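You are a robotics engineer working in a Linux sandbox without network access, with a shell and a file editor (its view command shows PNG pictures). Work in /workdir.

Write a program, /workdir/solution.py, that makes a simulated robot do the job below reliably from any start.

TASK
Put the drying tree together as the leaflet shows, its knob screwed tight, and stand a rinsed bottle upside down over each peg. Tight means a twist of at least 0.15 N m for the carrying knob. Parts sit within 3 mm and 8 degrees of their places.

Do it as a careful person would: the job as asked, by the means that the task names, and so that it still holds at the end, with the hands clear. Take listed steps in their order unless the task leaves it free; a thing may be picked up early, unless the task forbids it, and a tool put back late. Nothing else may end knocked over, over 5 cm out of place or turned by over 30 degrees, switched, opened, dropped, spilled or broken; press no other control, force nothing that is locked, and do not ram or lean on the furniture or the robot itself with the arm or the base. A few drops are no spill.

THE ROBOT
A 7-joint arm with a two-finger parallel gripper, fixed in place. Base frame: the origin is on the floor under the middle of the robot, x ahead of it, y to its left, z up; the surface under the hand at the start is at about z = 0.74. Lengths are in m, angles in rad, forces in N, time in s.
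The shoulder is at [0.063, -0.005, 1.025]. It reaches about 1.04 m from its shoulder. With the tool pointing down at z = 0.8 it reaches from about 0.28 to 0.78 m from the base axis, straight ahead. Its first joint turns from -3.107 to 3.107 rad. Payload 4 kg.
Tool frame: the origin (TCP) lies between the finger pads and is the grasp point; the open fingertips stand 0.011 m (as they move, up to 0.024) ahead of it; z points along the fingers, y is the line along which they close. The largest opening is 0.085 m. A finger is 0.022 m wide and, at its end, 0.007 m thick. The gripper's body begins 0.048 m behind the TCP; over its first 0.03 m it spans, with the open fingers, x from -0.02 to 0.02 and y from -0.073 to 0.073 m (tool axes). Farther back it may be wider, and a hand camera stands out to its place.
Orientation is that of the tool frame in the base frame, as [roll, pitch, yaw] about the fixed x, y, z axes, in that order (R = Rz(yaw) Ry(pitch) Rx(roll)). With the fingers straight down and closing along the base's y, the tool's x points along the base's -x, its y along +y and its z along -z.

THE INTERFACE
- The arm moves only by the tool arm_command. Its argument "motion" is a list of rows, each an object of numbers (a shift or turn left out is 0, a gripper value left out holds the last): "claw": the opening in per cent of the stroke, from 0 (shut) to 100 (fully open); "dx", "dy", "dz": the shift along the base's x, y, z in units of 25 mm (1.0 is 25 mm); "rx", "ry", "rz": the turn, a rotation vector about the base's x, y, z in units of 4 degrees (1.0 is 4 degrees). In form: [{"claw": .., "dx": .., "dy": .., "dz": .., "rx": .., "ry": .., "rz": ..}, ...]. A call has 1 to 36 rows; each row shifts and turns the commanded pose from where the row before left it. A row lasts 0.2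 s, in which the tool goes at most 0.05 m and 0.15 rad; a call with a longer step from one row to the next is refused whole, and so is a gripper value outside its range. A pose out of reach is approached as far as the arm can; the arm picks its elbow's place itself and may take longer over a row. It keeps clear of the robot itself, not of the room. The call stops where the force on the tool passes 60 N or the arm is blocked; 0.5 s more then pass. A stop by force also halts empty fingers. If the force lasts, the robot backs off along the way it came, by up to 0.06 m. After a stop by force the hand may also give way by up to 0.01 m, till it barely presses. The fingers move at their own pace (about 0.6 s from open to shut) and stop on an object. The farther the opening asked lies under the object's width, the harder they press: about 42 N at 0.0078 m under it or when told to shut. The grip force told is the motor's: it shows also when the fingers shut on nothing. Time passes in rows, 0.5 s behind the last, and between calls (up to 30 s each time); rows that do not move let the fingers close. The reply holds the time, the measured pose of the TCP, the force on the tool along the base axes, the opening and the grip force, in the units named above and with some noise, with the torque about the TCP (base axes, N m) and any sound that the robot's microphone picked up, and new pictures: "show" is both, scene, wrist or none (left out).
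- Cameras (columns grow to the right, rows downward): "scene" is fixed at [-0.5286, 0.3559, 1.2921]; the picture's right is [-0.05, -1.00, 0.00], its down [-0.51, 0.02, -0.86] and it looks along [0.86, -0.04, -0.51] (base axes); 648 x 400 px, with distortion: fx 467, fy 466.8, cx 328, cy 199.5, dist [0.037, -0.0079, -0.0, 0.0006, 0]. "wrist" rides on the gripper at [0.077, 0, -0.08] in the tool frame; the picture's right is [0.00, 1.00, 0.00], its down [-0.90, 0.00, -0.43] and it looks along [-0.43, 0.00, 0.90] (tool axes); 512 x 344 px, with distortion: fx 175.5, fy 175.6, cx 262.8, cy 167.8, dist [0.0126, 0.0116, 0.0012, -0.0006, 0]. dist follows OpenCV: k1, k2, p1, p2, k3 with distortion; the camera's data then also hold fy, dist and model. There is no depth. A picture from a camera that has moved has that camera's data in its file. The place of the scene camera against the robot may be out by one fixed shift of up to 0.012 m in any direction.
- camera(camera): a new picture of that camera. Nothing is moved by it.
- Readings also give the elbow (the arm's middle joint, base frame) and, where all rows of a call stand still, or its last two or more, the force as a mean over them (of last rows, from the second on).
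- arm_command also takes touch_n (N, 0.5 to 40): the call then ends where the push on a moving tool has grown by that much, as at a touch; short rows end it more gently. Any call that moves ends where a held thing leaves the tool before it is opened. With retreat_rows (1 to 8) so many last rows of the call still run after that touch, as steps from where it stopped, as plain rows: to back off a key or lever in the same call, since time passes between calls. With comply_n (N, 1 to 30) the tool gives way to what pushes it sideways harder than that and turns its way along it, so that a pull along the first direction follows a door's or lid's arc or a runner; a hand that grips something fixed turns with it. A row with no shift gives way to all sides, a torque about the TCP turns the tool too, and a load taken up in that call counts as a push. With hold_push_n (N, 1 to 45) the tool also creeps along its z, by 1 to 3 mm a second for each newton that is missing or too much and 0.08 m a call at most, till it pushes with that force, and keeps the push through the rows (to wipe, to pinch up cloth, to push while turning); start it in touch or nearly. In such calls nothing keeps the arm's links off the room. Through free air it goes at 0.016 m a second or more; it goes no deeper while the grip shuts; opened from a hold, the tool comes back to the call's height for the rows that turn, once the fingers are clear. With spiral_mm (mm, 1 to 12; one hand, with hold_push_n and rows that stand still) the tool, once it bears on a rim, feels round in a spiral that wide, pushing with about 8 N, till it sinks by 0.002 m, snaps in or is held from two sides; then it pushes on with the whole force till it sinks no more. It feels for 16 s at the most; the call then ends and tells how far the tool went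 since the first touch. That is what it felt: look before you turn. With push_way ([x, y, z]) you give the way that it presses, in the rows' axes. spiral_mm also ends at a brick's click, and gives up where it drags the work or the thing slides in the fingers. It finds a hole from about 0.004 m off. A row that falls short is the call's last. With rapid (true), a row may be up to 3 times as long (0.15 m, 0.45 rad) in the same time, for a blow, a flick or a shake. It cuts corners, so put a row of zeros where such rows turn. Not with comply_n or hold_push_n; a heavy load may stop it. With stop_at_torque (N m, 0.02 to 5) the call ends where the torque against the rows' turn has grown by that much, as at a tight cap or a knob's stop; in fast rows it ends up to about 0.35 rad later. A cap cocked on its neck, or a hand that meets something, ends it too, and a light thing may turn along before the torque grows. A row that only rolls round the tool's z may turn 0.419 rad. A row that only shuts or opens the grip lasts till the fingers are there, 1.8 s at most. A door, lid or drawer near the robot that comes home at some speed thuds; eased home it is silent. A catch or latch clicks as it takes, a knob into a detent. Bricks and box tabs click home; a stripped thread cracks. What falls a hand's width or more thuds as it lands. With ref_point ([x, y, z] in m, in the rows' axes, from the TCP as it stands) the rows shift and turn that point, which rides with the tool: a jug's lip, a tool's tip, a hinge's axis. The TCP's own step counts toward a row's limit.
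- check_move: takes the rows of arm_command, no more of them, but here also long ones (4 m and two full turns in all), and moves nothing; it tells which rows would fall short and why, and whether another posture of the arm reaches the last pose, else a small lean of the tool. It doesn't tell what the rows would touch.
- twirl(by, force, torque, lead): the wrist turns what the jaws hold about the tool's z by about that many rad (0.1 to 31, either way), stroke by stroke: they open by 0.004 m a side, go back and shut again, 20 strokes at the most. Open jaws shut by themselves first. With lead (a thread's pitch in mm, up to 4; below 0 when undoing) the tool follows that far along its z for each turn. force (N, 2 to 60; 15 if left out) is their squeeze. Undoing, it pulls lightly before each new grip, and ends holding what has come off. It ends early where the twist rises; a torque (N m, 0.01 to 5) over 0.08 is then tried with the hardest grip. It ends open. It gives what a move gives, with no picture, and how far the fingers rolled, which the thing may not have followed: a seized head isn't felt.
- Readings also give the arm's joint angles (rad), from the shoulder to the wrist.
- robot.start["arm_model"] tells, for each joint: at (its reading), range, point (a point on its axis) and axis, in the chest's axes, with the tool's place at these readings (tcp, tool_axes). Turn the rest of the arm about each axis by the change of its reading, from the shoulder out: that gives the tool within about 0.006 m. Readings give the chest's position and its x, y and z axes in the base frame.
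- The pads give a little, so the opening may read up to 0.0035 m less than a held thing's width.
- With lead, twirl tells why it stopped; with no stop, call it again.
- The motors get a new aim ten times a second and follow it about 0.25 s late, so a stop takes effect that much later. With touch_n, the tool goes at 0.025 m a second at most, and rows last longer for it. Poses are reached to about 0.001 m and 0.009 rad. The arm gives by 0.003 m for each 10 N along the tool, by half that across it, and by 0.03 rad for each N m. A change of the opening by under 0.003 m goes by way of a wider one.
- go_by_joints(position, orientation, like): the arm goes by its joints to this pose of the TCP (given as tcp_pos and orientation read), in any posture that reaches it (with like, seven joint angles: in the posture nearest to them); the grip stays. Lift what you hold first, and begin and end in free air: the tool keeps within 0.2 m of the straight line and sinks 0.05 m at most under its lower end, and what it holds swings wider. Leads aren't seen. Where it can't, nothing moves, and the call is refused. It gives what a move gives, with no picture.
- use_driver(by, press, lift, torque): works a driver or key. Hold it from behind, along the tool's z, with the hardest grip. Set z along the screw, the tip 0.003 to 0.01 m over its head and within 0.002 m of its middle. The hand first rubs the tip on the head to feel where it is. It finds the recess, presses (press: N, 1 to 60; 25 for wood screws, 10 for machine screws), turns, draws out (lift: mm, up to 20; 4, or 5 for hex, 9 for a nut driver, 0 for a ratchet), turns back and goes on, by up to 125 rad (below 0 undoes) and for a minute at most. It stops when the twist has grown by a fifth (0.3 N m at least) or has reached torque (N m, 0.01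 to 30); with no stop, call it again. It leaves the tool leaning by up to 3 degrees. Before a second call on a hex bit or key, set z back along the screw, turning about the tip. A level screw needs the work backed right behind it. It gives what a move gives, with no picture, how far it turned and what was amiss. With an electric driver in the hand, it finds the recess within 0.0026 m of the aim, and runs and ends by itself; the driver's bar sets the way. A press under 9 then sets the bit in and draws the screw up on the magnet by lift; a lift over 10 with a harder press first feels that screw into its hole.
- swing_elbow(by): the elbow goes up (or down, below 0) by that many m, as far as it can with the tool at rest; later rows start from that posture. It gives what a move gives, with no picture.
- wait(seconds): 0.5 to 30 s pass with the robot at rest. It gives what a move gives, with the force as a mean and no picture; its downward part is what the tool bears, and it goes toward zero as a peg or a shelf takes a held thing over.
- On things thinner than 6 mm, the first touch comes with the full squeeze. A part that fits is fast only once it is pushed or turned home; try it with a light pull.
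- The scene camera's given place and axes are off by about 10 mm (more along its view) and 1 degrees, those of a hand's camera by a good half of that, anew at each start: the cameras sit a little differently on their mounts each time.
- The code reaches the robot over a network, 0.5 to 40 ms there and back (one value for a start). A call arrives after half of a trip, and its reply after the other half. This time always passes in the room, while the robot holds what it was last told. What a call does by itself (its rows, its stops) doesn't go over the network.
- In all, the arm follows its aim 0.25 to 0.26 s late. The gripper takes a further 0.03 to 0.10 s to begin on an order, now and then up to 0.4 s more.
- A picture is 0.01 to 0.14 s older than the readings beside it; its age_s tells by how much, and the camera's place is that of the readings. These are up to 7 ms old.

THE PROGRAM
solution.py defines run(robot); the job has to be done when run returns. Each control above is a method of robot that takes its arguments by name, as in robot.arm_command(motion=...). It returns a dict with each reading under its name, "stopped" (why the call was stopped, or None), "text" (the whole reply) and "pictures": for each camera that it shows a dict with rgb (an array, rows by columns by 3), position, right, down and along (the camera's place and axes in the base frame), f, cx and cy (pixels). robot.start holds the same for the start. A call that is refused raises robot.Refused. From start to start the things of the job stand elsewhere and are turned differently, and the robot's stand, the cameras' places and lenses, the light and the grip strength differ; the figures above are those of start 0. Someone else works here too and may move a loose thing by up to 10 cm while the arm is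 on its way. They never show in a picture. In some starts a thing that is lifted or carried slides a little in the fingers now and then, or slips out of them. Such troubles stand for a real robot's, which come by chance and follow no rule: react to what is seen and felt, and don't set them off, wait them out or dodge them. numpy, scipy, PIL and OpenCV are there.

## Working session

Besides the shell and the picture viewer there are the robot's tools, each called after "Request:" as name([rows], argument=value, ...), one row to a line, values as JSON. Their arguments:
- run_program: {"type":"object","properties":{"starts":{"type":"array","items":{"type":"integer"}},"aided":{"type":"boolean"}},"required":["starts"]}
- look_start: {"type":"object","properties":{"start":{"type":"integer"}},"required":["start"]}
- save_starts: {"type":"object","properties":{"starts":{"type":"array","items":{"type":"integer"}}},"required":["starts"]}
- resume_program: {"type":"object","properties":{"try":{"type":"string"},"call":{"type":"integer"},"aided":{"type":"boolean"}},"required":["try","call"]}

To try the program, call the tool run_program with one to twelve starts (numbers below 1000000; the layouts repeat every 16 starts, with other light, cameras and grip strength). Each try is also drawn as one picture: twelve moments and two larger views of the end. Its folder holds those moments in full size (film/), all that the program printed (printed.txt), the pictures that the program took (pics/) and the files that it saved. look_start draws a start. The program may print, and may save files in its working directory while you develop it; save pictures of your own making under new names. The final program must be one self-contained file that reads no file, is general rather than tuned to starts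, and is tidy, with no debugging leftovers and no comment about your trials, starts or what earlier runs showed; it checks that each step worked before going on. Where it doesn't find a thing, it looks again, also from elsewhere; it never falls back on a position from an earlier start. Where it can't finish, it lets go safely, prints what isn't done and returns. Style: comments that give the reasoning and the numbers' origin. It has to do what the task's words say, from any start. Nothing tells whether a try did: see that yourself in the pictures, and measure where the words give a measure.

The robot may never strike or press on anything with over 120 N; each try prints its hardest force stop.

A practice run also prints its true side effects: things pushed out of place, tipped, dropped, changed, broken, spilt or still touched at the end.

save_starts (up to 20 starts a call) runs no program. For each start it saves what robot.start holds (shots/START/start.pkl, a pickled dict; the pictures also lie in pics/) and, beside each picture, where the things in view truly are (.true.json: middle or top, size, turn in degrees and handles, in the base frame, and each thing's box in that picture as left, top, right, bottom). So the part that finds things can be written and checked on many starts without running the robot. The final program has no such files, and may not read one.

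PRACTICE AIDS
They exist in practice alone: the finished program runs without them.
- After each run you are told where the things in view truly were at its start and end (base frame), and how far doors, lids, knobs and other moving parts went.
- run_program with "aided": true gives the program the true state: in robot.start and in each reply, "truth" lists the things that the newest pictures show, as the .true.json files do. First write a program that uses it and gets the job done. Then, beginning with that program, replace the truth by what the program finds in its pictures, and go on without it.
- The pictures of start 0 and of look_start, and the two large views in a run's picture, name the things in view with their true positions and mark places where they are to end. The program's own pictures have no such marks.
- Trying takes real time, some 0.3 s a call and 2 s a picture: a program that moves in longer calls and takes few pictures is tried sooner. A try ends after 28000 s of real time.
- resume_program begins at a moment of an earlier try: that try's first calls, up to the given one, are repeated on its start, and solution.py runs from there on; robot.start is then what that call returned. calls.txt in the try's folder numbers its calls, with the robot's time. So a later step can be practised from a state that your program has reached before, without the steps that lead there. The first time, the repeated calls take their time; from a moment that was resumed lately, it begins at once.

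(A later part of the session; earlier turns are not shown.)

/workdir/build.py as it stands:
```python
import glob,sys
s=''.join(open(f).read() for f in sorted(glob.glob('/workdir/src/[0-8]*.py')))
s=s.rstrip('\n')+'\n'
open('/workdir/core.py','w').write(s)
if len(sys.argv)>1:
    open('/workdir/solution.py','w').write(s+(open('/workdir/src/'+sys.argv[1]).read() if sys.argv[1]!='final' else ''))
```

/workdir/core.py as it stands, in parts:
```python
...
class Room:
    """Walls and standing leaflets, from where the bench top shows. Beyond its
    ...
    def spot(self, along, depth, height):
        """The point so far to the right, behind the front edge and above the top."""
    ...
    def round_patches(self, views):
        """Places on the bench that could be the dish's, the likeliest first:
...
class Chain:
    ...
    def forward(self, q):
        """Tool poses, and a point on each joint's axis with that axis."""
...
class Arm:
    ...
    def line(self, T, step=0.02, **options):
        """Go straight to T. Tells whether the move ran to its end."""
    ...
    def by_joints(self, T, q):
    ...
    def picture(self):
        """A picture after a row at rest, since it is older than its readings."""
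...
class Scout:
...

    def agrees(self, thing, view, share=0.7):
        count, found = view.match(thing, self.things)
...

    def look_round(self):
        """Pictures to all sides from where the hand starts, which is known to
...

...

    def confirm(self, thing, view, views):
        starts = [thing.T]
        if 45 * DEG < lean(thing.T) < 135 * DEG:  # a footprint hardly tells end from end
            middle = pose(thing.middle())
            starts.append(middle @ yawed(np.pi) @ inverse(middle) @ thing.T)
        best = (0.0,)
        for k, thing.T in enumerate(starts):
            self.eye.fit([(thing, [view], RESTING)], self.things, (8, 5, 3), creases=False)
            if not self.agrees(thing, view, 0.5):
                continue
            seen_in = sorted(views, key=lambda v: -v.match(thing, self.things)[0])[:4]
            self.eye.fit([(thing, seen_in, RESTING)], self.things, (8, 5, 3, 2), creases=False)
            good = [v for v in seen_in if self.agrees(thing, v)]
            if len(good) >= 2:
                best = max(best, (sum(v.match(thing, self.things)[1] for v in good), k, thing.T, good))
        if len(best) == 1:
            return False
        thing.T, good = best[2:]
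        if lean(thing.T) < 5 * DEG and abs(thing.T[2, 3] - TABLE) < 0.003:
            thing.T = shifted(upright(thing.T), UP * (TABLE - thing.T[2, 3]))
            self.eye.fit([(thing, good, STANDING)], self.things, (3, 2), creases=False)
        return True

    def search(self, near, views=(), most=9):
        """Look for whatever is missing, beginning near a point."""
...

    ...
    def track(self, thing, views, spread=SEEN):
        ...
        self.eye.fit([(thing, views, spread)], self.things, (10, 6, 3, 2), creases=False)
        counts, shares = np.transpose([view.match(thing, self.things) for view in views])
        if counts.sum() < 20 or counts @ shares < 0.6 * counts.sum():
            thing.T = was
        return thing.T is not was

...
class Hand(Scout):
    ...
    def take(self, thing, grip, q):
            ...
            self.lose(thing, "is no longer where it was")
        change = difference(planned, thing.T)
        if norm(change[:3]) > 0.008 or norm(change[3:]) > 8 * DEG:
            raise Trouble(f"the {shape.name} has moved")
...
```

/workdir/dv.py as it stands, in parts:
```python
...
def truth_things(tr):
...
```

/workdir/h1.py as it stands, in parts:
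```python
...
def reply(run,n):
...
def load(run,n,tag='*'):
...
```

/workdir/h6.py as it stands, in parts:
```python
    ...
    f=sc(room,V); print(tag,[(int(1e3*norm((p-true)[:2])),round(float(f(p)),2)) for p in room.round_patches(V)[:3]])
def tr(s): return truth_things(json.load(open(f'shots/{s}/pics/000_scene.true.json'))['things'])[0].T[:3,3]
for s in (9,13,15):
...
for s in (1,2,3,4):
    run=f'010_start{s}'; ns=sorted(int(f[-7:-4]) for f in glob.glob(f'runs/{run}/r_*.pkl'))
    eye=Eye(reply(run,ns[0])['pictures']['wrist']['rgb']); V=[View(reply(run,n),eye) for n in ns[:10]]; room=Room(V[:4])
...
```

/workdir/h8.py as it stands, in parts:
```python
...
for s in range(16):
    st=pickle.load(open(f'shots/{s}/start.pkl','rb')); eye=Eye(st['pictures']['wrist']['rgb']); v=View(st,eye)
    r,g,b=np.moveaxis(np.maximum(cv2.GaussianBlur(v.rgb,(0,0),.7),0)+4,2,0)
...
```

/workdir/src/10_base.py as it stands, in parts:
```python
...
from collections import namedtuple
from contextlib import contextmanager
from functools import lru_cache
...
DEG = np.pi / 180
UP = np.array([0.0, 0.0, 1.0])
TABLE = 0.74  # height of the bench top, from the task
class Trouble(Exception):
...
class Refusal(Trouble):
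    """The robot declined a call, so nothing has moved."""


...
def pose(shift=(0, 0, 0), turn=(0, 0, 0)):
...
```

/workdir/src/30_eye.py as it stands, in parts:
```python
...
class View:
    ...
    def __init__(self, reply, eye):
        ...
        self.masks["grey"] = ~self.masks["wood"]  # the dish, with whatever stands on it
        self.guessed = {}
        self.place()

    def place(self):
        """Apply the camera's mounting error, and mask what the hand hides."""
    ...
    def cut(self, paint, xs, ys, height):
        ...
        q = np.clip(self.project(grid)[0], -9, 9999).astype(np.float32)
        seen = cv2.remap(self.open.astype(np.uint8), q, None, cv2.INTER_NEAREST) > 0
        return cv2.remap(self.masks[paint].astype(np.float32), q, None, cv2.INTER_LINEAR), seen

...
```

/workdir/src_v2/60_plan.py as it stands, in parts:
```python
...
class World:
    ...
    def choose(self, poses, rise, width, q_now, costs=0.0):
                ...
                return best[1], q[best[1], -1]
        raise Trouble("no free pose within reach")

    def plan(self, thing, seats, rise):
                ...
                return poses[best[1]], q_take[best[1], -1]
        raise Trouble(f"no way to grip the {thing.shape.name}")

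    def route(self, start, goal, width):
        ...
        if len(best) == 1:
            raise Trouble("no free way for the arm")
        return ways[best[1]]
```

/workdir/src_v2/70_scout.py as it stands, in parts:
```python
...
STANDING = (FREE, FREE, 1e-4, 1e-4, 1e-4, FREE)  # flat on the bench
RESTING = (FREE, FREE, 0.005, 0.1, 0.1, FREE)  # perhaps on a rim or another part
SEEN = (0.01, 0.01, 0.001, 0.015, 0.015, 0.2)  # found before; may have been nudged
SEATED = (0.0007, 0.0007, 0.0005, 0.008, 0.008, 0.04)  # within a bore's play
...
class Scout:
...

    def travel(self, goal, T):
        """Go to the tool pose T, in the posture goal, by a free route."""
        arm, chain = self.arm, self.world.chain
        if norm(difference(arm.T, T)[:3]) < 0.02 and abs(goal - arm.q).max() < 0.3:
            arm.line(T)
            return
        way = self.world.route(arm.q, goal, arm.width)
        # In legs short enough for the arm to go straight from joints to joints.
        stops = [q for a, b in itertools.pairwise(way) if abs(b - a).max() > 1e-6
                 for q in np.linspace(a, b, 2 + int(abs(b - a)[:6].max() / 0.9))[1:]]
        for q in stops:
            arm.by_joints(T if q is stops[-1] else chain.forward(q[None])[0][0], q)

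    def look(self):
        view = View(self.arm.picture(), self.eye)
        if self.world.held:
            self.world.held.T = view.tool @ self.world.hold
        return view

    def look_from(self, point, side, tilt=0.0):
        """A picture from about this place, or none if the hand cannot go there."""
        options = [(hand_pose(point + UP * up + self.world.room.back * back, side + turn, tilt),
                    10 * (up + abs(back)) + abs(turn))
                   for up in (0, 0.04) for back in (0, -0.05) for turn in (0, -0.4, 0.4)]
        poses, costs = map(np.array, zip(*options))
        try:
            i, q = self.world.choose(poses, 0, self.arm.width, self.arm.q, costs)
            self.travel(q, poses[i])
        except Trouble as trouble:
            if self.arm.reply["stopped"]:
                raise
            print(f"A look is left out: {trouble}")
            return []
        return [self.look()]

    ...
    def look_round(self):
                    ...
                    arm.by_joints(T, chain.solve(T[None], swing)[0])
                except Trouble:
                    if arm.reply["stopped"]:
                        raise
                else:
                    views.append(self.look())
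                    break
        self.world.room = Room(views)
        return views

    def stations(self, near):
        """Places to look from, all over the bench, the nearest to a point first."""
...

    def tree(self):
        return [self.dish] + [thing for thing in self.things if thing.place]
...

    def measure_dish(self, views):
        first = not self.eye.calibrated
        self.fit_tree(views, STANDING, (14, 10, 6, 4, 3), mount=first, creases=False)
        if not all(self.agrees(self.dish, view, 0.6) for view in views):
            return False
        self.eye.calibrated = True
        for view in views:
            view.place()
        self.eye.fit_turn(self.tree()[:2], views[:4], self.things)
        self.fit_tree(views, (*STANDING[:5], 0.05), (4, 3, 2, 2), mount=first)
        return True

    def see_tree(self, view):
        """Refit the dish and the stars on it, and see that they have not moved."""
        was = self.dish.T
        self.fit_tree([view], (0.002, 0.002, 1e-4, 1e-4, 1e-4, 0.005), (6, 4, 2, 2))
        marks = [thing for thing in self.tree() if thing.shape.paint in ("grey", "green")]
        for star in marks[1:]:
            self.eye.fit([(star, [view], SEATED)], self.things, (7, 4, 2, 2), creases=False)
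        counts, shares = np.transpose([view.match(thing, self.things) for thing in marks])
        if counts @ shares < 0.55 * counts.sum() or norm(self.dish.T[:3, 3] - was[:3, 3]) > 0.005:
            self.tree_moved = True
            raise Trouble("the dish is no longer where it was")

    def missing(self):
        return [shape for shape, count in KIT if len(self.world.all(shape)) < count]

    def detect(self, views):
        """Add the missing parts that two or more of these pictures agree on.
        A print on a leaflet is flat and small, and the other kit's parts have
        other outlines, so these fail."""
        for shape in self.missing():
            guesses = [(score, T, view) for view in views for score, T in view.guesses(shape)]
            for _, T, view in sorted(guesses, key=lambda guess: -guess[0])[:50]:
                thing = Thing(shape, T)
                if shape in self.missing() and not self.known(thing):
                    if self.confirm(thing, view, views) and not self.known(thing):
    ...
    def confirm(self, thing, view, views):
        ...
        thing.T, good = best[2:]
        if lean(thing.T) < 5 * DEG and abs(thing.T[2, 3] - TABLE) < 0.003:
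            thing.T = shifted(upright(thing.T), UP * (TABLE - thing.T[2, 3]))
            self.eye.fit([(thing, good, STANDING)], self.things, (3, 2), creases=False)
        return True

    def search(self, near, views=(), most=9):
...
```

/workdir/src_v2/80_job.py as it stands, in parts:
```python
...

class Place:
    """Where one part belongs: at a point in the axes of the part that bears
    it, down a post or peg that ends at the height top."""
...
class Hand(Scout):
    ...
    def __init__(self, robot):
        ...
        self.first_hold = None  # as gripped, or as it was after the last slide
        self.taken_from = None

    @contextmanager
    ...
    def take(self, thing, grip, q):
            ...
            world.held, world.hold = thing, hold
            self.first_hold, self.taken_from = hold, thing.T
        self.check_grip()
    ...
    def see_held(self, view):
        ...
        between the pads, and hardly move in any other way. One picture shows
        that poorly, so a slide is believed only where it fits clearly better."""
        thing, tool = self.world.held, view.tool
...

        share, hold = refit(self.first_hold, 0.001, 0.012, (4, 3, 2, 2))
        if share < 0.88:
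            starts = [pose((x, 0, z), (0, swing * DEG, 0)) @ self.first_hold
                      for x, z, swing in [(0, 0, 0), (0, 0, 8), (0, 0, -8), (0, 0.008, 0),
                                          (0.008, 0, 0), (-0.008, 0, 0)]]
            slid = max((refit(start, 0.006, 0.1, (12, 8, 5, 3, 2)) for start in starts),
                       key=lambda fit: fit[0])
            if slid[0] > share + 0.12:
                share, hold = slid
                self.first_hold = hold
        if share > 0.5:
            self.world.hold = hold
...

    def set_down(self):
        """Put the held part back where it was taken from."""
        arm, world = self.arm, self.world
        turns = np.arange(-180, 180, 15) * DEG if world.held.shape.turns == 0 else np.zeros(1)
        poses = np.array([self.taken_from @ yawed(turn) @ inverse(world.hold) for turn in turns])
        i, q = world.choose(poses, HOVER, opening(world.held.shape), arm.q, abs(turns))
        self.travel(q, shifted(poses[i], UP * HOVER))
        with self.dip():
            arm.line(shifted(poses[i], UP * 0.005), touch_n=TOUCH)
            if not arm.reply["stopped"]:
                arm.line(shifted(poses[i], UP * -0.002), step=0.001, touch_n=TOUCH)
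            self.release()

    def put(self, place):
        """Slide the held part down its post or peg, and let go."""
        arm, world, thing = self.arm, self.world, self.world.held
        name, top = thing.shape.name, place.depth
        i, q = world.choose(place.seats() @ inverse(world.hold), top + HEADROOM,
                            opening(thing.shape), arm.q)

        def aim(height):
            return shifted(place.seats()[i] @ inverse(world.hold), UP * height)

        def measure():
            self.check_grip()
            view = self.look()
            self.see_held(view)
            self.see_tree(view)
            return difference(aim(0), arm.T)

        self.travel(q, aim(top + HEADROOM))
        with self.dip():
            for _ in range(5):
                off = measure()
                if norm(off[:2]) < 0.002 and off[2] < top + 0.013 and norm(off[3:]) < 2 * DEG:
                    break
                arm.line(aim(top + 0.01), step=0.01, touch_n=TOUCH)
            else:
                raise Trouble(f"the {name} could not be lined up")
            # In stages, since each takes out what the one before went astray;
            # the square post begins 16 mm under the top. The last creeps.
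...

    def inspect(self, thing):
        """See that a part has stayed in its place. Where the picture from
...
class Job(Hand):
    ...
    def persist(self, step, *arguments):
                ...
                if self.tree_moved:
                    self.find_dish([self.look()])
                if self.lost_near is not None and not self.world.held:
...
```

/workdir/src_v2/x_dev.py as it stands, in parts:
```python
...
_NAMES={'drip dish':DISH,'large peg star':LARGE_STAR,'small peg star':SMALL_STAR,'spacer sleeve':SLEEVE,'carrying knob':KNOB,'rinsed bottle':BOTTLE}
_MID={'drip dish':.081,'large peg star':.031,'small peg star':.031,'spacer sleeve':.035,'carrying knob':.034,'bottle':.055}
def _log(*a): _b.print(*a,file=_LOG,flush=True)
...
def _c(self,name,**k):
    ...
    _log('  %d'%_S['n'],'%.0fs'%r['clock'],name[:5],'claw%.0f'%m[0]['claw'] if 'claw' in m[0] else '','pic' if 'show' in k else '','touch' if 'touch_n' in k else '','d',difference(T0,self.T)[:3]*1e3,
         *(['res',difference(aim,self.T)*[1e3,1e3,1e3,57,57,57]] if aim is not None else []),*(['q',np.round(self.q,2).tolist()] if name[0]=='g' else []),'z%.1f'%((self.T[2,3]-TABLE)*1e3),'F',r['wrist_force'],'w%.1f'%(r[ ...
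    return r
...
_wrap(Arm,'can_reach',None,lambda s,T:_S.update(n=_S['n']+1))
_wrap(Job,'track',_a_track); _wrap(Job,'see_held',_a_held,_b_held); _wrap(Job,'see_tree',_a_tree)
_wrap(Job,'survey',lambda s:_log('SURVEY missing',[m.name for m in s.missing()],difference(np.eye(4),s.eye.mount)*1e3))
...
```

View /workdir/v/m1.png

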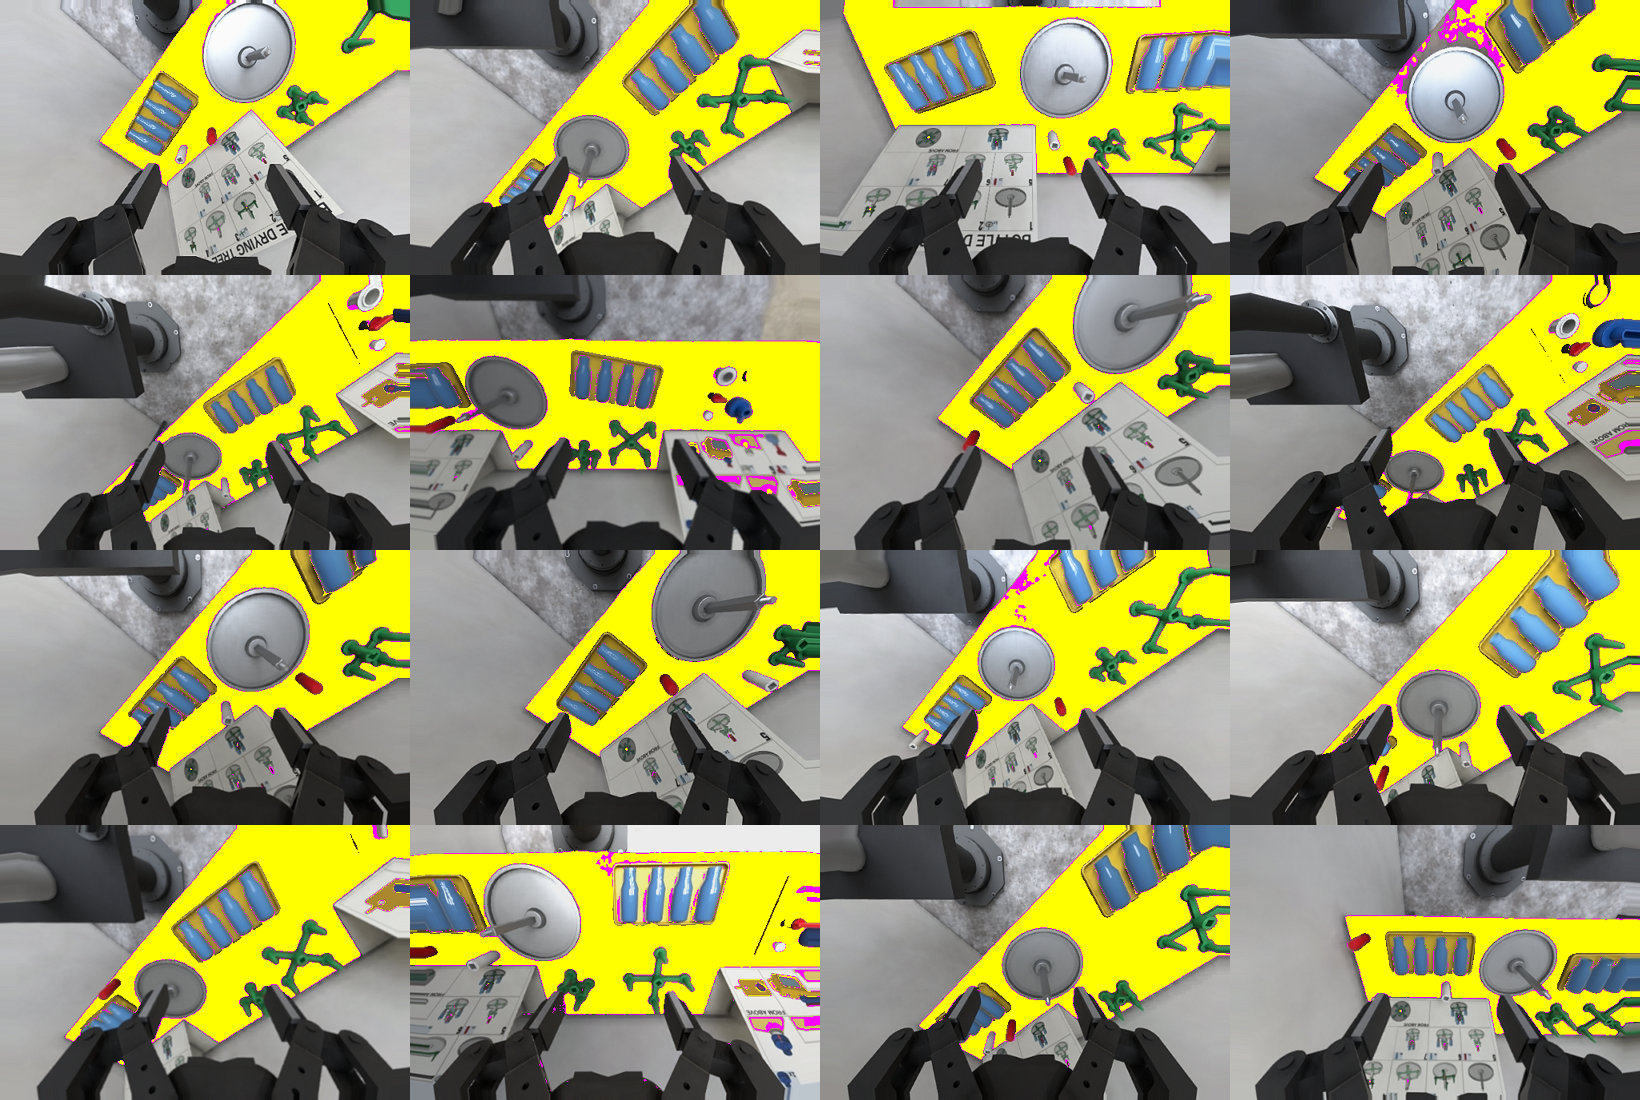

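```bash
cd /workdir && python3 - <<'E'
def sub(f,a,b):
    s=open(f).read(); assert s.count(a)==1,(f,a,s.count(a)); open(f,'w').write(s.replace(a,b))
def between(f,a,b,new):
    s=open(f).read(); i=s.index(a); j=s.index(b,i); open(f,'w').write(s[:i]+new+s[j:])
E='src/30_eye.py'
sub(E,'''        self.guessed = {}
        self.place()
''','''        self.guessed = {}
        self.behind_load = np.zeros_like(self.framed)
        self.place()
''')
sub(E,'''        seen = cv2.remap(self.open.astype(np.uint8), q, None, cv2.INTER_NEAREST) > 0
''','''        seen = cv2.remap(np.uint8(self.open & ~self.behind_load), q, None, cv2.INTER_NEAREST) > 0
''')
S='src/70_scout.py'
between(S,'    def travel(','    def look_from(','''    def travel(self, goal, T):
        """Go to the tool pose T, in the posture goal, by a free route."""
        arm = self.arm
        if norm(difference(arm.T, T)[:3]) < 0.02 and abs(goal - arm.q).max() < 0.3:
            arm.line(T)
            return
        way = self.world.route(arm.q, goal, arm.width)
        # In legs short enough for the arm to go straight from joints to joints.
        stops = [q for a, b in itertools.pairwise(way) if abs(b - a).max() > 1e-6
                 for q in np.linspace(a, b, 2 + int(abs(b - a)[:6].max() / 0.9))[1:]]
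        for q in stops:
            self.leg(q, T if q is stops[-1] else None)

    def leg(self, q, T=None, splits=2):
        """Go straight in the joints to q. The robot may find no way for a long
        leg and yet one for each half of it."""
        try:
            self.arm.by_joints(self.world.chain.forward(q[None])[0][0] if T is None else T, q)
        except Refusal:
            if splits == 0:
                raise
            self.leg((self.arm.q + q) / 2, None, splits - 1)
            self.leg(q, T, splits - 1)

    def look(self):
        view, held = View(self.arm.picture(), self.eye), self.world.held
        if held:
            held.T = view.tool @ self.world.hold
            view.behind_load = view.cover(self.dish, [held]) < 1
        return view

''')
sub(S,'''                except Trouble:
                    if arm.reply["stopped"]:
                        raise
                else:
                    views.append(self.look())
                    break
''','''                except Refusal:
                    continue
                views.append(self.look())
                break
''')
sub(S,'''        except Trouble as trouble:
            if self.arm.reply["stopped"]:
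                raise
            print(f"A look is left out: {trouble}")
''','''        except Refusal as refusal:
            print(f"A look is left out: {refusal}")
''')
sub('src/10_base.py','"""The robot declined a call, so nothing has moved."""','"""A move was not made, since no way for it was found."""')
P='src/60_plan.py'
sub(P,'raise Trouble("no free pose','raise Refusal("no free pose')
sub(P,'raise Trouble(f"no way to grip','raise Refusal(f"no way to grip')
sub(P,'raise Trouble("no free way','raise Refusal("no free way')
between(S,'    def stations(','    def tree(','''    def viewing(self):
        """The tool's height for looking round; a load hangs up to 0.1 m lower."""
        return VIEWING + 0.1 * bool(self.world.held)

    def stations(self, near):
        """Places to look from, all over the bench, the nearest to a point first."""
        room = self.world.room
        alongs = np.arange(room.ends[1] - 0.18, room.ends[0] + 0.1, -0.22)
        ahead = bearing(room.back)
        places = [(room.spot(along, depth, self.viewing()), ahead + turn * DEG, tilt * DEG)
                  for along in alongs
                  for depth, turn, tilt in ((0.18, 0, 15), (0.14, 80, 0), (0.22, -80, 0))]
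        return sorted(places, key=lambda place: norm(place[0][:2] - near[:2]))

    def find_dish(self, views):
        """Find the dish and measure it from several sides. The first time,
        that also tells how the camera sits on the hand."""
        room, known = self.world.room, self.eye.calibrated
        near = (self.dish if known else self.arm).T[:3, 3]
        for station in self.stations(near)[:8]:
            # Others move a thing by 0.1 m at most.
            places = [at for at in room.round_patches(views) if not known or norm(at - near) < 0.15]
            if places:
                if self.dish is None:
                    self.dish = Thing(DISH, pose(places[0]))
                    self.things.append(self.dish)
                self.move_tree(shifted(self.dish.T, places[0] - self.dish.T[:3, 3]))
                views = self.circle_dish()
                if len(views) >= 3 and self.measure_dish(views):
                    self.tree_moved = False
                    return views
            views = views[-1:] + self.look_from(*station)
        raise Trouble("the drip dish was not found")

    def circle_dish(self):
        """The post's width shows its turn. Steps of 67.5 degrees spread the
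        views evenly over its faces, so that blur does not bias it."""
        room, place = self.world.room, self.dish.T[:3, 3]
        low = len(self.tree()) == 1 and not self.world.held  # 27 mm over the bare post
        stations = self.sides(place + UP * (0.2 if low else self.viewing()), (101, 34, -34, -101))
        if not self.eye.calibrated:  # the camera's own turn shows only from off the post's axis
            stations += [(place + UP * VIEWING + 0.04 * room.back + along * room.right,
                          bearing(room.back), 15 * DEG) for along in (0.2, -0.17)]
        return [view for station in stations for view in self.look_from(*station)]

    def refind_dish(self):
        """Rise clear of the tree, wherever it is now, and look for it."""
        arm = self.arm
        arm.line(shifted(arm.T, UP * max(0.0, TABLE + self.viewing() - arm.T[2, 3])), touch_n=TOUCH)
        stations = self.sides(self.dish.T[:3, 3] + UP * self.viewing(), (90, -90))
        self.find_dish([view for station in stations for view in self.look_from(*station)])

''')
between(S,'    def measure_dish(','    def missing(','''    def measure_dish(self, views):
        first = not self.eye.calibrated
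        self.fit_tree(views, STANDING, (14, 10, 6, 4, 3), mount=first, creases=False)
        counts, shares = np.transpose([view.match(self.dish, self.things) for view in views])
        self.eye.calibrated |= np.sum(counts >= 20) >= 3 and shares[counts >= 20].min() >= 0.6
        if not self.eye.calibrated:
            self.eye.mount = np.eye(4)
        for view in views:
            view.place()
        if np.sum(counts >= 20) < 3 or shares[counts >= 20].min() < 0.6:
            return False
        self.eye.fit_turn(self.tree()[:2], views[:4], self.things)
        self.fit_tree(views, (*STANDING[:5], 0.05), (4, 3, 2, 2), mount=first)
        return True

    def see_tree(self, view):
        """Refit the dish and the stars on it, and see that they have not moved."""
        before = {thing: thing.T for thing in self.tree()}
        self.fit_tree([view], (0.002, 0.002, 1e-4, 1e-4, 1e-4, 0.005), (6, 4, 2, 2))
        marks = [thing for thing in self.tree() if thing.shape.paint in ("grey", "green")]
        for star in marks[1:]:
            self.eye.fit([(star, [view], SEATED)], self.things, (7, 4, 2, 2), creases=False)
        counts, shares = np.transpose([view.match(thing, self.things) for thing in marks])
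        shift = norm(self.dish.T[:3, 3] - before[self.dish][:3, 3])
        telling = counts.sum() >= 40
        moved = telling and (counts @ shares < 0.55 * counts.sum() or shift > 0.005)
        # Seen at a slant, the tree's distance comes out up to 2 mm wrong.
        slanted = view.tool[2, 2] > -np.cos(40 * DEG)
        if moved or not telling or slanted and shift < 0.0025:
            for thing, T in before.items():
                thing.T = T
        if moved:
            self.tree_moved = True
            raise Trouble("the dish is no longer where it was")

''')
sub(S,'''        if lean(thing.T) < 5 * DEG and abs(thing.T[2, 3] - TABLE) < 0.003:
            thing.T = shifted(upright(thing.T), UP * (TABLE - thing.T[2, 3]))
            self.eye.fit([(thing, good, STANDING)], self.things, (3, 2), creases=False)
        return True
''','''        # A lean is measured to some 3 degrees only. Within 5 of standing or
        # lying flat, a part is taken to do just that.
        if lean(thing.T) < 5 * DEG and abs(thing.T[2, 3] - TABLE) < 0.003:
            thing.T = shifted(upright(thing.T), UP * (TABLE - thing.T[2, 3]))
            self.eye.fit([(thing, good, STANDING)], self.things, (3, 2), creases=False)
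        elif abs(lean(thing.T) - 90 * DEG) < 5 * DEG:
            axis = thing.T[:3, 2]
            thing.T = nudged(thing.T, np.r_[0, 0, 0, np.cross(axis, axis * (1, 1, 0))])
            self.eye.fit([(thing, good, LYING)], self.things, (5, 3, 2), creases=False)
        return True
''')
sub(S,'''RESTING = (''','''LYING = (FREE, FREE, 0.005, 1e-4, 1e-4, FREE)  # level, on the bench or in a tray
RESTING = (''')
sub(S,'SEEN = (0.01, 0.01, 0.001, 0.015, 0.015, 0.2)','SEEN = (0.01, 0.01, 0.001, 0.008, 0.008, 0.2)')

J='src/80_job.py'
between(J,'        share, hold = refit(self.first_hold, 0.001','        if share > 0.5:','''        share, hold = refit(self.first_hold, 0.001, 0.012, (4, 3, 2, 2))
        slides = [pose((x, 0, z)) for x, z in [(0, 0), (0, 0.008), (0.008, 0), (-0.008, 0)]]
        swings = [pose(turn=(0, angle * DEG, 0)) for angle in (8, -8)]
        for starts, swing in ((slides, 0.012), (slides + swings, 0.1)):
            if share < 0.88:
                slid = max((refit(start @ self.first_hold, 0.006, swing, (12, 8, 5, 3, 2))
                            for start in starts), key=lambda fit: fit[0])
                if slid[0] > share + 0.1:
                    share, hold = slid
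                    self.first_hold = hold
''')
sub(J,'''that poorly, so a slide is believed only where it fits clearly better."""''','''that poorly, so a slide is believed only where it fits clearly better,
        and a swing only where a slide does not explain the picture."""''')
between(J,'    def set_down(','    def inspect(','''    def set_down(self):
        """Put the held part back where it was taken from; failing that, take
        the hand back to where it gripped, which was free."""
        arm, world = self.arm, self.world
        rest, T, q = self.taken
        turns = np.arange(-180, 180, 15) * DEG if world.held.shape.turns == 0 else np.zeros(1)
        poses = np.array([rest @ yawed(turn) @ inverse(world.hold) for turn in turns])
        with suppress(Refusal):
            i, q = world.choose(poses, HOVER, opening(world.held.shape), arm.q, abs(turns))
            T = poses[i]
        self.travel(q, shifted(T, UP * HOVER))
        with self.dip():
            if arm.line(shifted(T, UP * 0.005), touch_n=TOUCH):
                arm.line(shifted(T, UP * -0.002), step=0.001, touch_n=TOUCH)
            self.release()

    def put(self, place):
        """Slide the held part down its post or peg, and let go."""
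        arm, world, thing = self.arm, self.world, self.world.held
        name, top = thing.shape.name, place.depth
        i, q = world.choose(place.seats() @ inverse(world.hold), top + HEADROOM,
                            opening(thing.shape), arm.q)

        def aim(height):
            return shifted(place.seats()[i] @ inverse(world.hold), UP * height)

        def measure():
            self.check_grip()
            view = self.look()
            self.see_held(view)
            self.see_tree(view)
            return difference(aim(0), arm.T)

        self.travel(q, aim(top + HEADROOM))
        with self.dip():
            for _ in range(5):
                off = measure()
                if norm(off[:2]) < 0.002 and off[2] < top + 0.013 and norm(off[3:]) < 2 * DEG:
                    break
                arm.line(aim(top + 0.01), step=0.01, touch_n=TOUCH)
            else:
                raise Trouble(f"the {name} could not be lined up")
            unloaded, aside = np.array(arm.reply["mean force"]), np.zeros(3)
            for catch in range(6):
                # In stages, since each takes out what the one before went astray;
                # the square post begins 16 mm under the top. The last creeps.
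                stages = [z for z in (top - 0.006, top - 0.013, top - 0.026) if 0.003 < z < off[2]]
                if all(arm.line(shifted(aim(z), aside), step=0.005, touch_n=TOUCH)
                       for z in stages + [0.003]):
                    arm.line(shifted(aim(-0.001), aside), step=0.001, touch_n=TOUCH)
                off = measure()
                if off[2] < SEAT_DOUBT:
                    break
                # Give way to a post that pushes sideways (the mean force is good
                # to 0.3 N). On a flat end, try a bore's play to each side in turn.
                push = (arm.reply["mean force"] - unloaded) * (1, 1, 0)
                if norm(push) > 1:
                    aside = off[:3] * (1, 1, 0) + 0.0013 * push / norm(push)
                else:
                    aside = 0.001 * heading(catch * 144 * DEG)
                arm.line(shifted(aim(off[2] + 0.002), aside))
            else:
                raise Trouble(f"the {name} caught {1000 * off[2]:.0f} mm over its seat")
            self.release()
            thing.T, thing.place = place.seats()[i], place

''')
sub(J,'        self.taken_from = None\n','        self.taken = None  # how the held part lay, and the tool\'s pose and posture there\n')
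sub(J,'self.first_hold, self.taken_from = hold, thing.T','self.first_hold, self.taken = hold, (thing.T, T, q)')
sub(J,'self.find_dish([self.look()])','self.refind_dish()')
sub(J,'''class Place:
''','''SEAT_DOUBT = 0.005  # a held part's height is measured to some 3 mm


class Place:
''')
sub('src/10_base.py','import contextmanager','import contextmanager, suppress')
sub('src/x_dev.py',"'bottle':.055}","'bottle':.0554}")
sub('src/x_dev.py',"'F',r['wrist_force']","'F',r.get('mean force',r['wrist_force'])")
E
python3 build.py x_dev.py && python3 -c "import solution" && cat > t4.py <<'E'
from h1 import *
import json
class R: pass
for s in (1,2,3,4):
    run=f'010_start{s}'; ns=sorted(int(f[-7:-4]) for f in glob.glob(f'runs/{run}/r_*.pkl'))
    r=R(); r.start=pickle.load(open(f'shots/{s}/start.pkl','rb')); J=Job(r)
    V=[View(reply(run,n),J.eye) for n in ns[:12]]; room=J.world.room=Room(V[:4])
    TT=truth_things(json.load(open(f'shots/{s}/pics/000_scene.true.json'))['things'])
    J.dish=Thing(DISH,pose(room.round_patches(V[:4])[0])); J.things.append(J.dish)
    ok=J.measure_dish(V[4:10] if s!=3 else V[4:9]); print(s,ok,[('%d/%.2f'%v.match(J.dish,J.things)) for v in V[4:10]]); J.detect(V[4:12]);print([m.name for m in J.missing()])
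    for t in J.things:
        u=min([u for u in TT if u.shape is t.shape],key=lambda u:norm(u.middle()-t.middle()))
        d=difference(u.T,t.T); print('  ',t.shape.name[:3],(d[:3]*1e3).round(1),'ax %.1f'%(np.arccos(min(1,u.T[:3,2]@t.T[:3,2]))/DEG),end=';')
    print()
E
python3 t4.py
```

```text
1 True ['234/1.00', '233/1.00', '233/1.00', '236/1.00', '136/0.96', '142/0.98']
[]
   dri [-0.1  0.   0. ] ax 0.0;   lar [-0.9  0.8  0. ] ax 0.0;   sma [-1.5  4.9 -3.5] ax 1.1;   bot [-1.  -0.2  0.1] ax 0.4;   bot [-4.3  2.  -4.4] ax 0.3;   bot [-1.  -0.1 -0.1] ax 0.5;   bot [-0.4  0.3 -0.5] ax 0.5;   bot [-1.1  5.1 -6.6] ax 0.0;   bot [-1.5  0.  -1.1] ax 0.3;   bot [ 2.3 -4.6 -3.2] ax 5.2;   bot [-1.2 -0.5 -0.2] ax 0.2;   car [ 0.4 -1.   0. ] ax 0.0;   spa [ 0.7 -0.4  0. ] ax 0.0;
2 True ['234/1.00', '236/1.00', '236/1.00', '234/1.00', '141/0.97', '145/0.98']
[]
   dri [-0.6 -0.5  0. ] ax 0.0;   lar [-0.2 -0.4  0. ] ax 0.0;   sma [-0.  -0.  -0.1] ax 0.0;   bot [-0.4  0.2 -0.8] ax 0.0;   bot [-0.6 -1.  -0.1] ax 0.6;   bot [-0.8 -0.6  0.5] ax 0.3;   bot [ 1.  -1.7  3. ] ax 0.1;   bot [-1.4 -2.  -4.7] ax 0.3;   bot [ 0.4 -0.3 -0. ] ax 0.1;   bot [-1.3 -2.1 -3.4] ax 0.3;   bot [-0.7 -1.   0.5] ax 0.0;   car [ 0.6 -0.5 -0. ] ax 0.0;   spa [ 0.  -0.5 -0. ] ax 0.0;
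3 True ['247/1.00', '243/1.00', '244/1.00', '249/1.00', '146/0.97', '65/0.00']
['large peg star', 'bottle']
   dri [-0.2  0.8  0. ] ax 0.0;   sma [-0.5  0.8  0. ] ax 0.0;   bot [-1.9  0.7 -1.2] ax 0.3;   bot [ 0.8 -1.  -1.8] ax 6.7;   bot [-2.7  4.   9.3] ax 1.2;   bot [0.7 2.3 3.7] ax 0.6;   bot [-0.3  4.6  4.6] ax 0.2;   bot [-2.3  1.6 -2.2] ax 0.5;   car [-0.2  0.8  0. ] ax 0.0;   spa [0.8 0.5 0. ] ax 0.0;
4 True ['233/1.00', '232/1.00', '235/1.00', '237/1.00', '145/0.97', '148/0.98']
[]
   dri [ 0.4 -0.1 -0. ] ax 0.0;   lar [ 0.4 -0.8  0.1] ax 0.0;   sma [-0.3 -0.5  0. ] ax 0.0;   bot [-1.4  0.2 -0.9] ax 0.1;   bot [ 0.7 -1.8 -1.8] ax 0.4;   bot [ -1.2  -4.6 -10. ] ax 0.5;   bot [ 1.4 -2.4  5.4] ax 0.0;   bot [-1.3  0.5 -0.6] ax 0.1;   bot [-1.3 -0.   0.1] ax 0.3;   bot [ 0.3 -0.2  0.3] ax 0.7;   bot [ 1.  -2.9 -2.1] ax 0.7;   car [ 1.  -2.5 -0. ] ax 0.0;   spa [ 0.1 -0.7  0. ] ax 0.0;
```

```bash
cd /workdir && cat > ed.py <<'E'
def sub(f,a,b):
    s=open(f).read(); assert s.count(a)==1,(f,a,s.count(a)); open(f,'w').write(s.replace(a,b))
def between(f,a,b,new):
    s=open(f).read(); i=s.index(a); j=s.index(b,i); open(f,'w').write(s[:i]+new+s[j:])
B,H,E,R,A,P,S,J,X=['src/'+n+'.py' for n in ('10_base','20_shapes','30_eye','40_room','50_arm','60_plan','70_scout','80_job','x_dev')]
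E
python3 - <<'E'
from ed import *
between(S,'    def confirm(','    def search(','''    def confirm(self, thing, view, views):
        """Fit a guess from one picture to the others. Height and lean show
        poorly from afar, so the part is taken to rest flat unless another pose
        fits better by a tenth."""
        starts, flat = [thing.T], STANDING
        if 45 * DEG < lean(thing.T) < 135 * DEG:  # a footprint hardly tells end from end
            middle = pose(thing.middle())
            starts, flat = [thing.T, middle @ yawed(np.pi) @ inverse(middle) @ thing.T], LYING
        fits = []
        for thing.T, (spread, weight) in itertools.product(starts, ((flat, 1), (RESTING, 0.9))):
            self.eye.fit([(thing, [view], spread)], self.things, (8, 5, 3), creases=False)
            if not self.agrees(thing, view, 0.5):
                continue
            seen_in = sorted(views, key=lambda v: -v.match(thing, self.things)[0])[:4]
            self.eye.fit([(thing, seen_in, spread)], self.things, (8, 5, 3, 2), creases=False)
            shares = [v.match(thing, self.things)[1] for v in seen_in if self.agrees(thing, v)]
            if len(shares) >= 2:
                fits.append((weight * sum(shares), thing.T))
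        if fits:
            thing.T = max(fits, key=lambda fit: fit[0])[1]
        return bool(fits)

''')
sub(S,'LYING = (FREE, FREE, 0.005,','LYING = (FREE, FREE, 0.0005,')
E
python3 build.py x_dev.py && time python3 t4.py
```

```text
1 True ['234/1.00', '233/1.00', '233/1.00', '236/1.00', '136/0.96', '142/0.98']
[]
   dri [-0.1  0.   0. ] ax 0.0;   lar [-0.9  1.2 -0. ] ax 0.0;   sma [-0.4  1.1 -0. ] ax 0.0;   bot [-1.1 -0.3 -0.1] ax 0.4;   bot [-3.4  2.4 -3.8] ax 0.5;   bot [-1.  -0.2 -0.1] ax 0.4;   bot [-0.2  0.2 -0.2] ax 0.6;   bot [-3.   2.4 -3.8] ax 2.2;   bot [-1.1 -0.2 -0.6] ax 0.6;   bot [-0.8 -0.  -0. ] ax 1.7;   bot [-3.2  3.9  1. ] ax 3.7;   car [ 0.3 -0.9  0. ] ax 0.0;   spa [ 0.8 -0.4 -0. ] ax 0.0;
2 True ['234/1.00', '236/1.00', '236/1.00', '234/1.00', '141/0.97', '145/0.98']
[]
   dri [-0.6 -0.5  0. ] ax 0.0;   lar [-0.2 -0.4  0. ] ax 0.0;   sma [-0.  -0.  -0.1] ax 0.0;   bot [-0.3  0.  -0.4] ax 0.0;   bot [-0.7 -1.1 -0.1] ax 0.6;   bot [-0.8 -0.8  0.2] ax 0.3;   bot [-0.3  0.   0.3] ax 0.6;   bot [-0.9 -2.1 -0.7] ax 2.9;   bot [-0.1  0.2 -0.5] ax 0.2;   bot [-1.2 -1.1 -0.4] ax 0.7;   bot [-0.8 -0.3 -0.3] ax 1.0;   car [ 0.6 -0.5 -0. ] ax 0.0;   spa [ 0.3 -0.6 -0. ] ax 0.0;
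3 True ['247/1.00', '243/1.00', '244/1.00', '249/1.00', '146/0.97', '65/0.00']
['large peg star', 'bottle']
   dri [-0.2  0.8  0. ] ax 0.0;   sma [-0.5  0.8  0. ] ax 0.0;   bot [-1.5  0.5 -0.6] ax 0.3;   bot [-0.1 -0.2 -0. ] ax 0.3;   bot [ 0.1 -0.8  0.6] ax 0.7;   bot [ 0.4 -0.1 -1. ] ax 4.6;   bot [0.5 1.4 0.9] ax 0.6;   bot [-0.7  0.9 -0.5] ax 0.3;   car [-0.2  0.8  0. ] ax 0.0;   spa [0.8 0.5 0. ] ax 0.0;
4 True ['233/1.00', '232/1.00', '235/1.00', '237/1.00', '145/0.97', '148/0.98']
[]
   dri [ 0.4 -0.1 -0. ] ax 0.0;   lar [ 1.2 -2.8  3. ] ax 0.8;   sma [-0.2 -1.5  1.5] ax 0.8;   bot [-1.2  0.1 -0.5] ax 0.0;   bot [ 0.3 -1.2 -0.7] ax 0.4;   bot [ 0.7 -3.4 -3.6] ax 2.2;   bot [ 1.3 -2.4  2. ] ax 1.2;   bot [-0.5  0.3  0.1] ax 0.2;   bot [-1.1 -0.2  0.1] ax 0.2;   bot [-0.2 -0.2  1. ] ax 4.0;   bot [ 1.3 -3.1 -3. ] ax 0.9;   car [ 1.  -2.5 -0. ] ax 0.0;   spa [-0.2 -0.8  1. ] ax 0.5;
real	1m55.202s
user	1m52.222s
sys	0m1.002s
```

```bash
cd /workdir && python3 - <<'E'
from ed import *
between(S,'    def confirm(','    def search(','''    def confirm(self, thing, view, views):
        """Fit a guess from one picture to the others."""
        starts = [thing.T]
        if 45 * DEG < lean(thing.T) < 135 * DEG:  # a footprint hardly tells end from end
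            middle = pose(thing.middle())
            starts.append(middle @ yawed(np.pi) @ inverse(middle) @ thing.T)
        fits = []
        for thing.T in starts:
            self.eye.fit([(thing, [view], RESTING)], self.things, (8, 5, 3), creases=False)
            if not self.agrees(thing, view, 0.5):
                continue
            seen_in = sorted(views, key=lambda v: -v.match(thing, self.things)[0])[:4]
            self.eye.fit([(thing, seen_in, RESTING)], self.things, (8, 5, 3, 2), creases=False)
            good = [v for v in seen_in if self.agrees(thing, v)]
            if len(good) >= 2:
                fits.append((len(good) * self.match(thing, good)[1], thing.T, good))
        if fits:
            _, thing.T, good = max(fits, key=lambda fit: fit[0])
            self.settle(thing, good)
        return bool(fits)

    def settle(self, thing, views):
        """Height and lean are measured poorly. So a part that seems to rest
        nearly flat is taken to do just that, unless it fits worse by a tenth."""
        was, share, axis = thing.T, self.match(thing, views)[1], thing.T[:3, 2]
        for tilt, height, _ in thing.shape.rests:
            if abs(lean(was) - tilt) < 8 * DEG:
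                flat = np.cos(tilt) * UP + np.sin(tilt) * heading(bearing(axis))
                thing.T = nudged(was, np.r_[UP * (TABLE + height - was[2, 3]), np.cross(axis, flat)])
                spread = LYING if tilt == 90 * DEG else STANDING
                self.eye.fit([(thing, views, spread)], self.things, (8, 5, 3, 2), creases=False)
                if self.match(thing, views)[1] < share - 0.1:
                    thing.T = was

''')
sub(S,'LYING = (FREE, FREE, 0.0005,','LYING = (FREE, FREE, 0.001,')
between(S,'    def agrees(','    def look_round(','''    def match(self, thing, views):
        """View.match, over several pictures."""
        counts, shares = np.transpose([view.match(thing, self.things) for view in views])
        return counts.sum(), counts @ shares / max(counts.sum(), 1)

    def agrees(self, thing, view, share=0.7):
        count, found = view.match(thing, self.things)
        return count >= 20 and found >= share

''')
sub(S,'''        counts, shares = np.transpose([view.match(thing, self.things) for view in views])
        if counts.sum() < 20 or counts @ shares < 0.6 * counts.sum():
''','''        count, share = self.match(thing, views)
        if count < 20 or share < 0.6:
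''')
sub(J,'''        change = difference(planned, thing.T)
        if norm(change[:3]) > 0.008 or''','''        self.settle(thing, [view])
        change = difference(planned, thing.T)
        if norm(change[:3]) > 0.01 or''')
sub(X,"_wrap(Job,'track',_a_track);","_wrap(Job,'track',_a_track); _wrap(Job,'settle',lambda s,t,V:len(V)==1 and _log('  SETTLE',_err(t),'%d/%.2f'%s.match(t,V)));")
E
python3 build.py x_dev.py && time python3 t4.py
```

```text
1 True ['234/1.00', '233/1.00', '233/1.00', '236/1.00', '136/0.96', '142/0.98']
[]
   dri [-0.1  0.   0. ] ax 0.0;   lar [-0.9  0.8  0. ] ax 0.0;   sma [-1.5  4.9 -3.5] ax 1.1;   bot [-1.  -0.2  0.1] ax 0.4;   bot [-2.3  1.5 -1.6] ax 0.5;   bot [-1.  -0.  -0.1] ax 0.5;   bot [-0.3  0.2 -0.3] ax 0.5;   bot [-0.1  5.3 -1.5] ax 0.4;   bot [-1.  -0.3 -0.5] ax 0.4;   bot [ 0.3 -1.2 -0.4] ax 5.6;   bot [-1.5 -0.2 -0.1] ax 0.4;   car [ 0.4 -1.   0. ] ax 0.0;   spa [ 0.7 -0.4  0. ] ax 0.0;
2 True ['234/1.00', '236/1.00', '236/1.00', '234/1.00', '141/0.97', '145/0.98']
[]
   dri [-0.6 -0.5  0. ] ax 0.0;   lar [-0.2 -0.4  0. ] ax 0.0;   sma [-0.  -0.  -0.1] ax 0.0;   bot [-0.3  0.1 -0.6] ax 0.0;   bot [-0.6 -1.  -0. ] ax 0.6;   bot [-0.8 -0.7  0.4] ax 0.3;   bot [ 0.5 -0.7  1.1] ax 0.3;   bot [-0.7 -2.3 -1.1] ax 0.4;   bot [ 0.4 -0.3 -0. ] ax 0.1;   bot [-0.4 -1.3 -1.4] ax 0.5;   bot [-0.8 -0.8  0.4] ax 0.0;   car [ 0.6 -0.5 -0. ] ax 0.0;   spa [ 0.  -0.5 -0. ] ax 0.0;
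3 True ['247/1.00', '243/1.00', '244/1.00', '249/1.00', '146/0.97', '65/0.00']
['large peg star', 'bottle']
   dri [-0.2  0.8  0. ] ax 0.0;   sma [-0.5  0.8  0. ] ax 0.0;   bot [-1.6  0.6 -0.9] ax 0.3;   bot [-0.1 -0.2 -0.2] ax 0.4;   bot [5.5 4.  0.8] ax 0.6;   bot [ 0.1  0.2 -0.1] ax 0.1;   bot [0.1 4.1 3.9] ax 0.1;   bot [-1.4  1.3 -1.3] ax 0.4;   car [-0.2  0.8  0. ] ax 0.0;   spa [0.8 0.5 0. ] ax 0.0;
4 True ['233/1.00', '232/1.00', '235/1.00', '237/1.00', '145/0.97', '148/0.98']
[]
   dri [ 0.4 -0.1 -0. ] ax 0.0;   lar [ 1.2 -2.8  3. ] ax 0.8;   sma [-0.3 -0.5  0. ] ax 0.0;   bot [-1.3  0.1 -0.7] ax 0.0;   bot [ 0.5 -1.5 -1.2] ax 0.4;   bot [ 0.7 -3.4 -3.6] ax 2.2;   bot [ 1.3 -2.4  2. ] ax 1.2;   bot [-1.1  0.5 -0.3] ax 0.1;   bot [-1.3 -0.   0.1] ax 0.3;   bot [ 0.3 -0.   0.5] ax 0.7;   bot [ 0.4 -2.4 -1.5] ax 0.9;   car [ 1.  -2.5 -0. ] ax 0.0;   spa [ 0.1 -0.7  0. ] ax 0.0;
real	1m34.406s
user	1m32.869s
sys	0m1.066s
```

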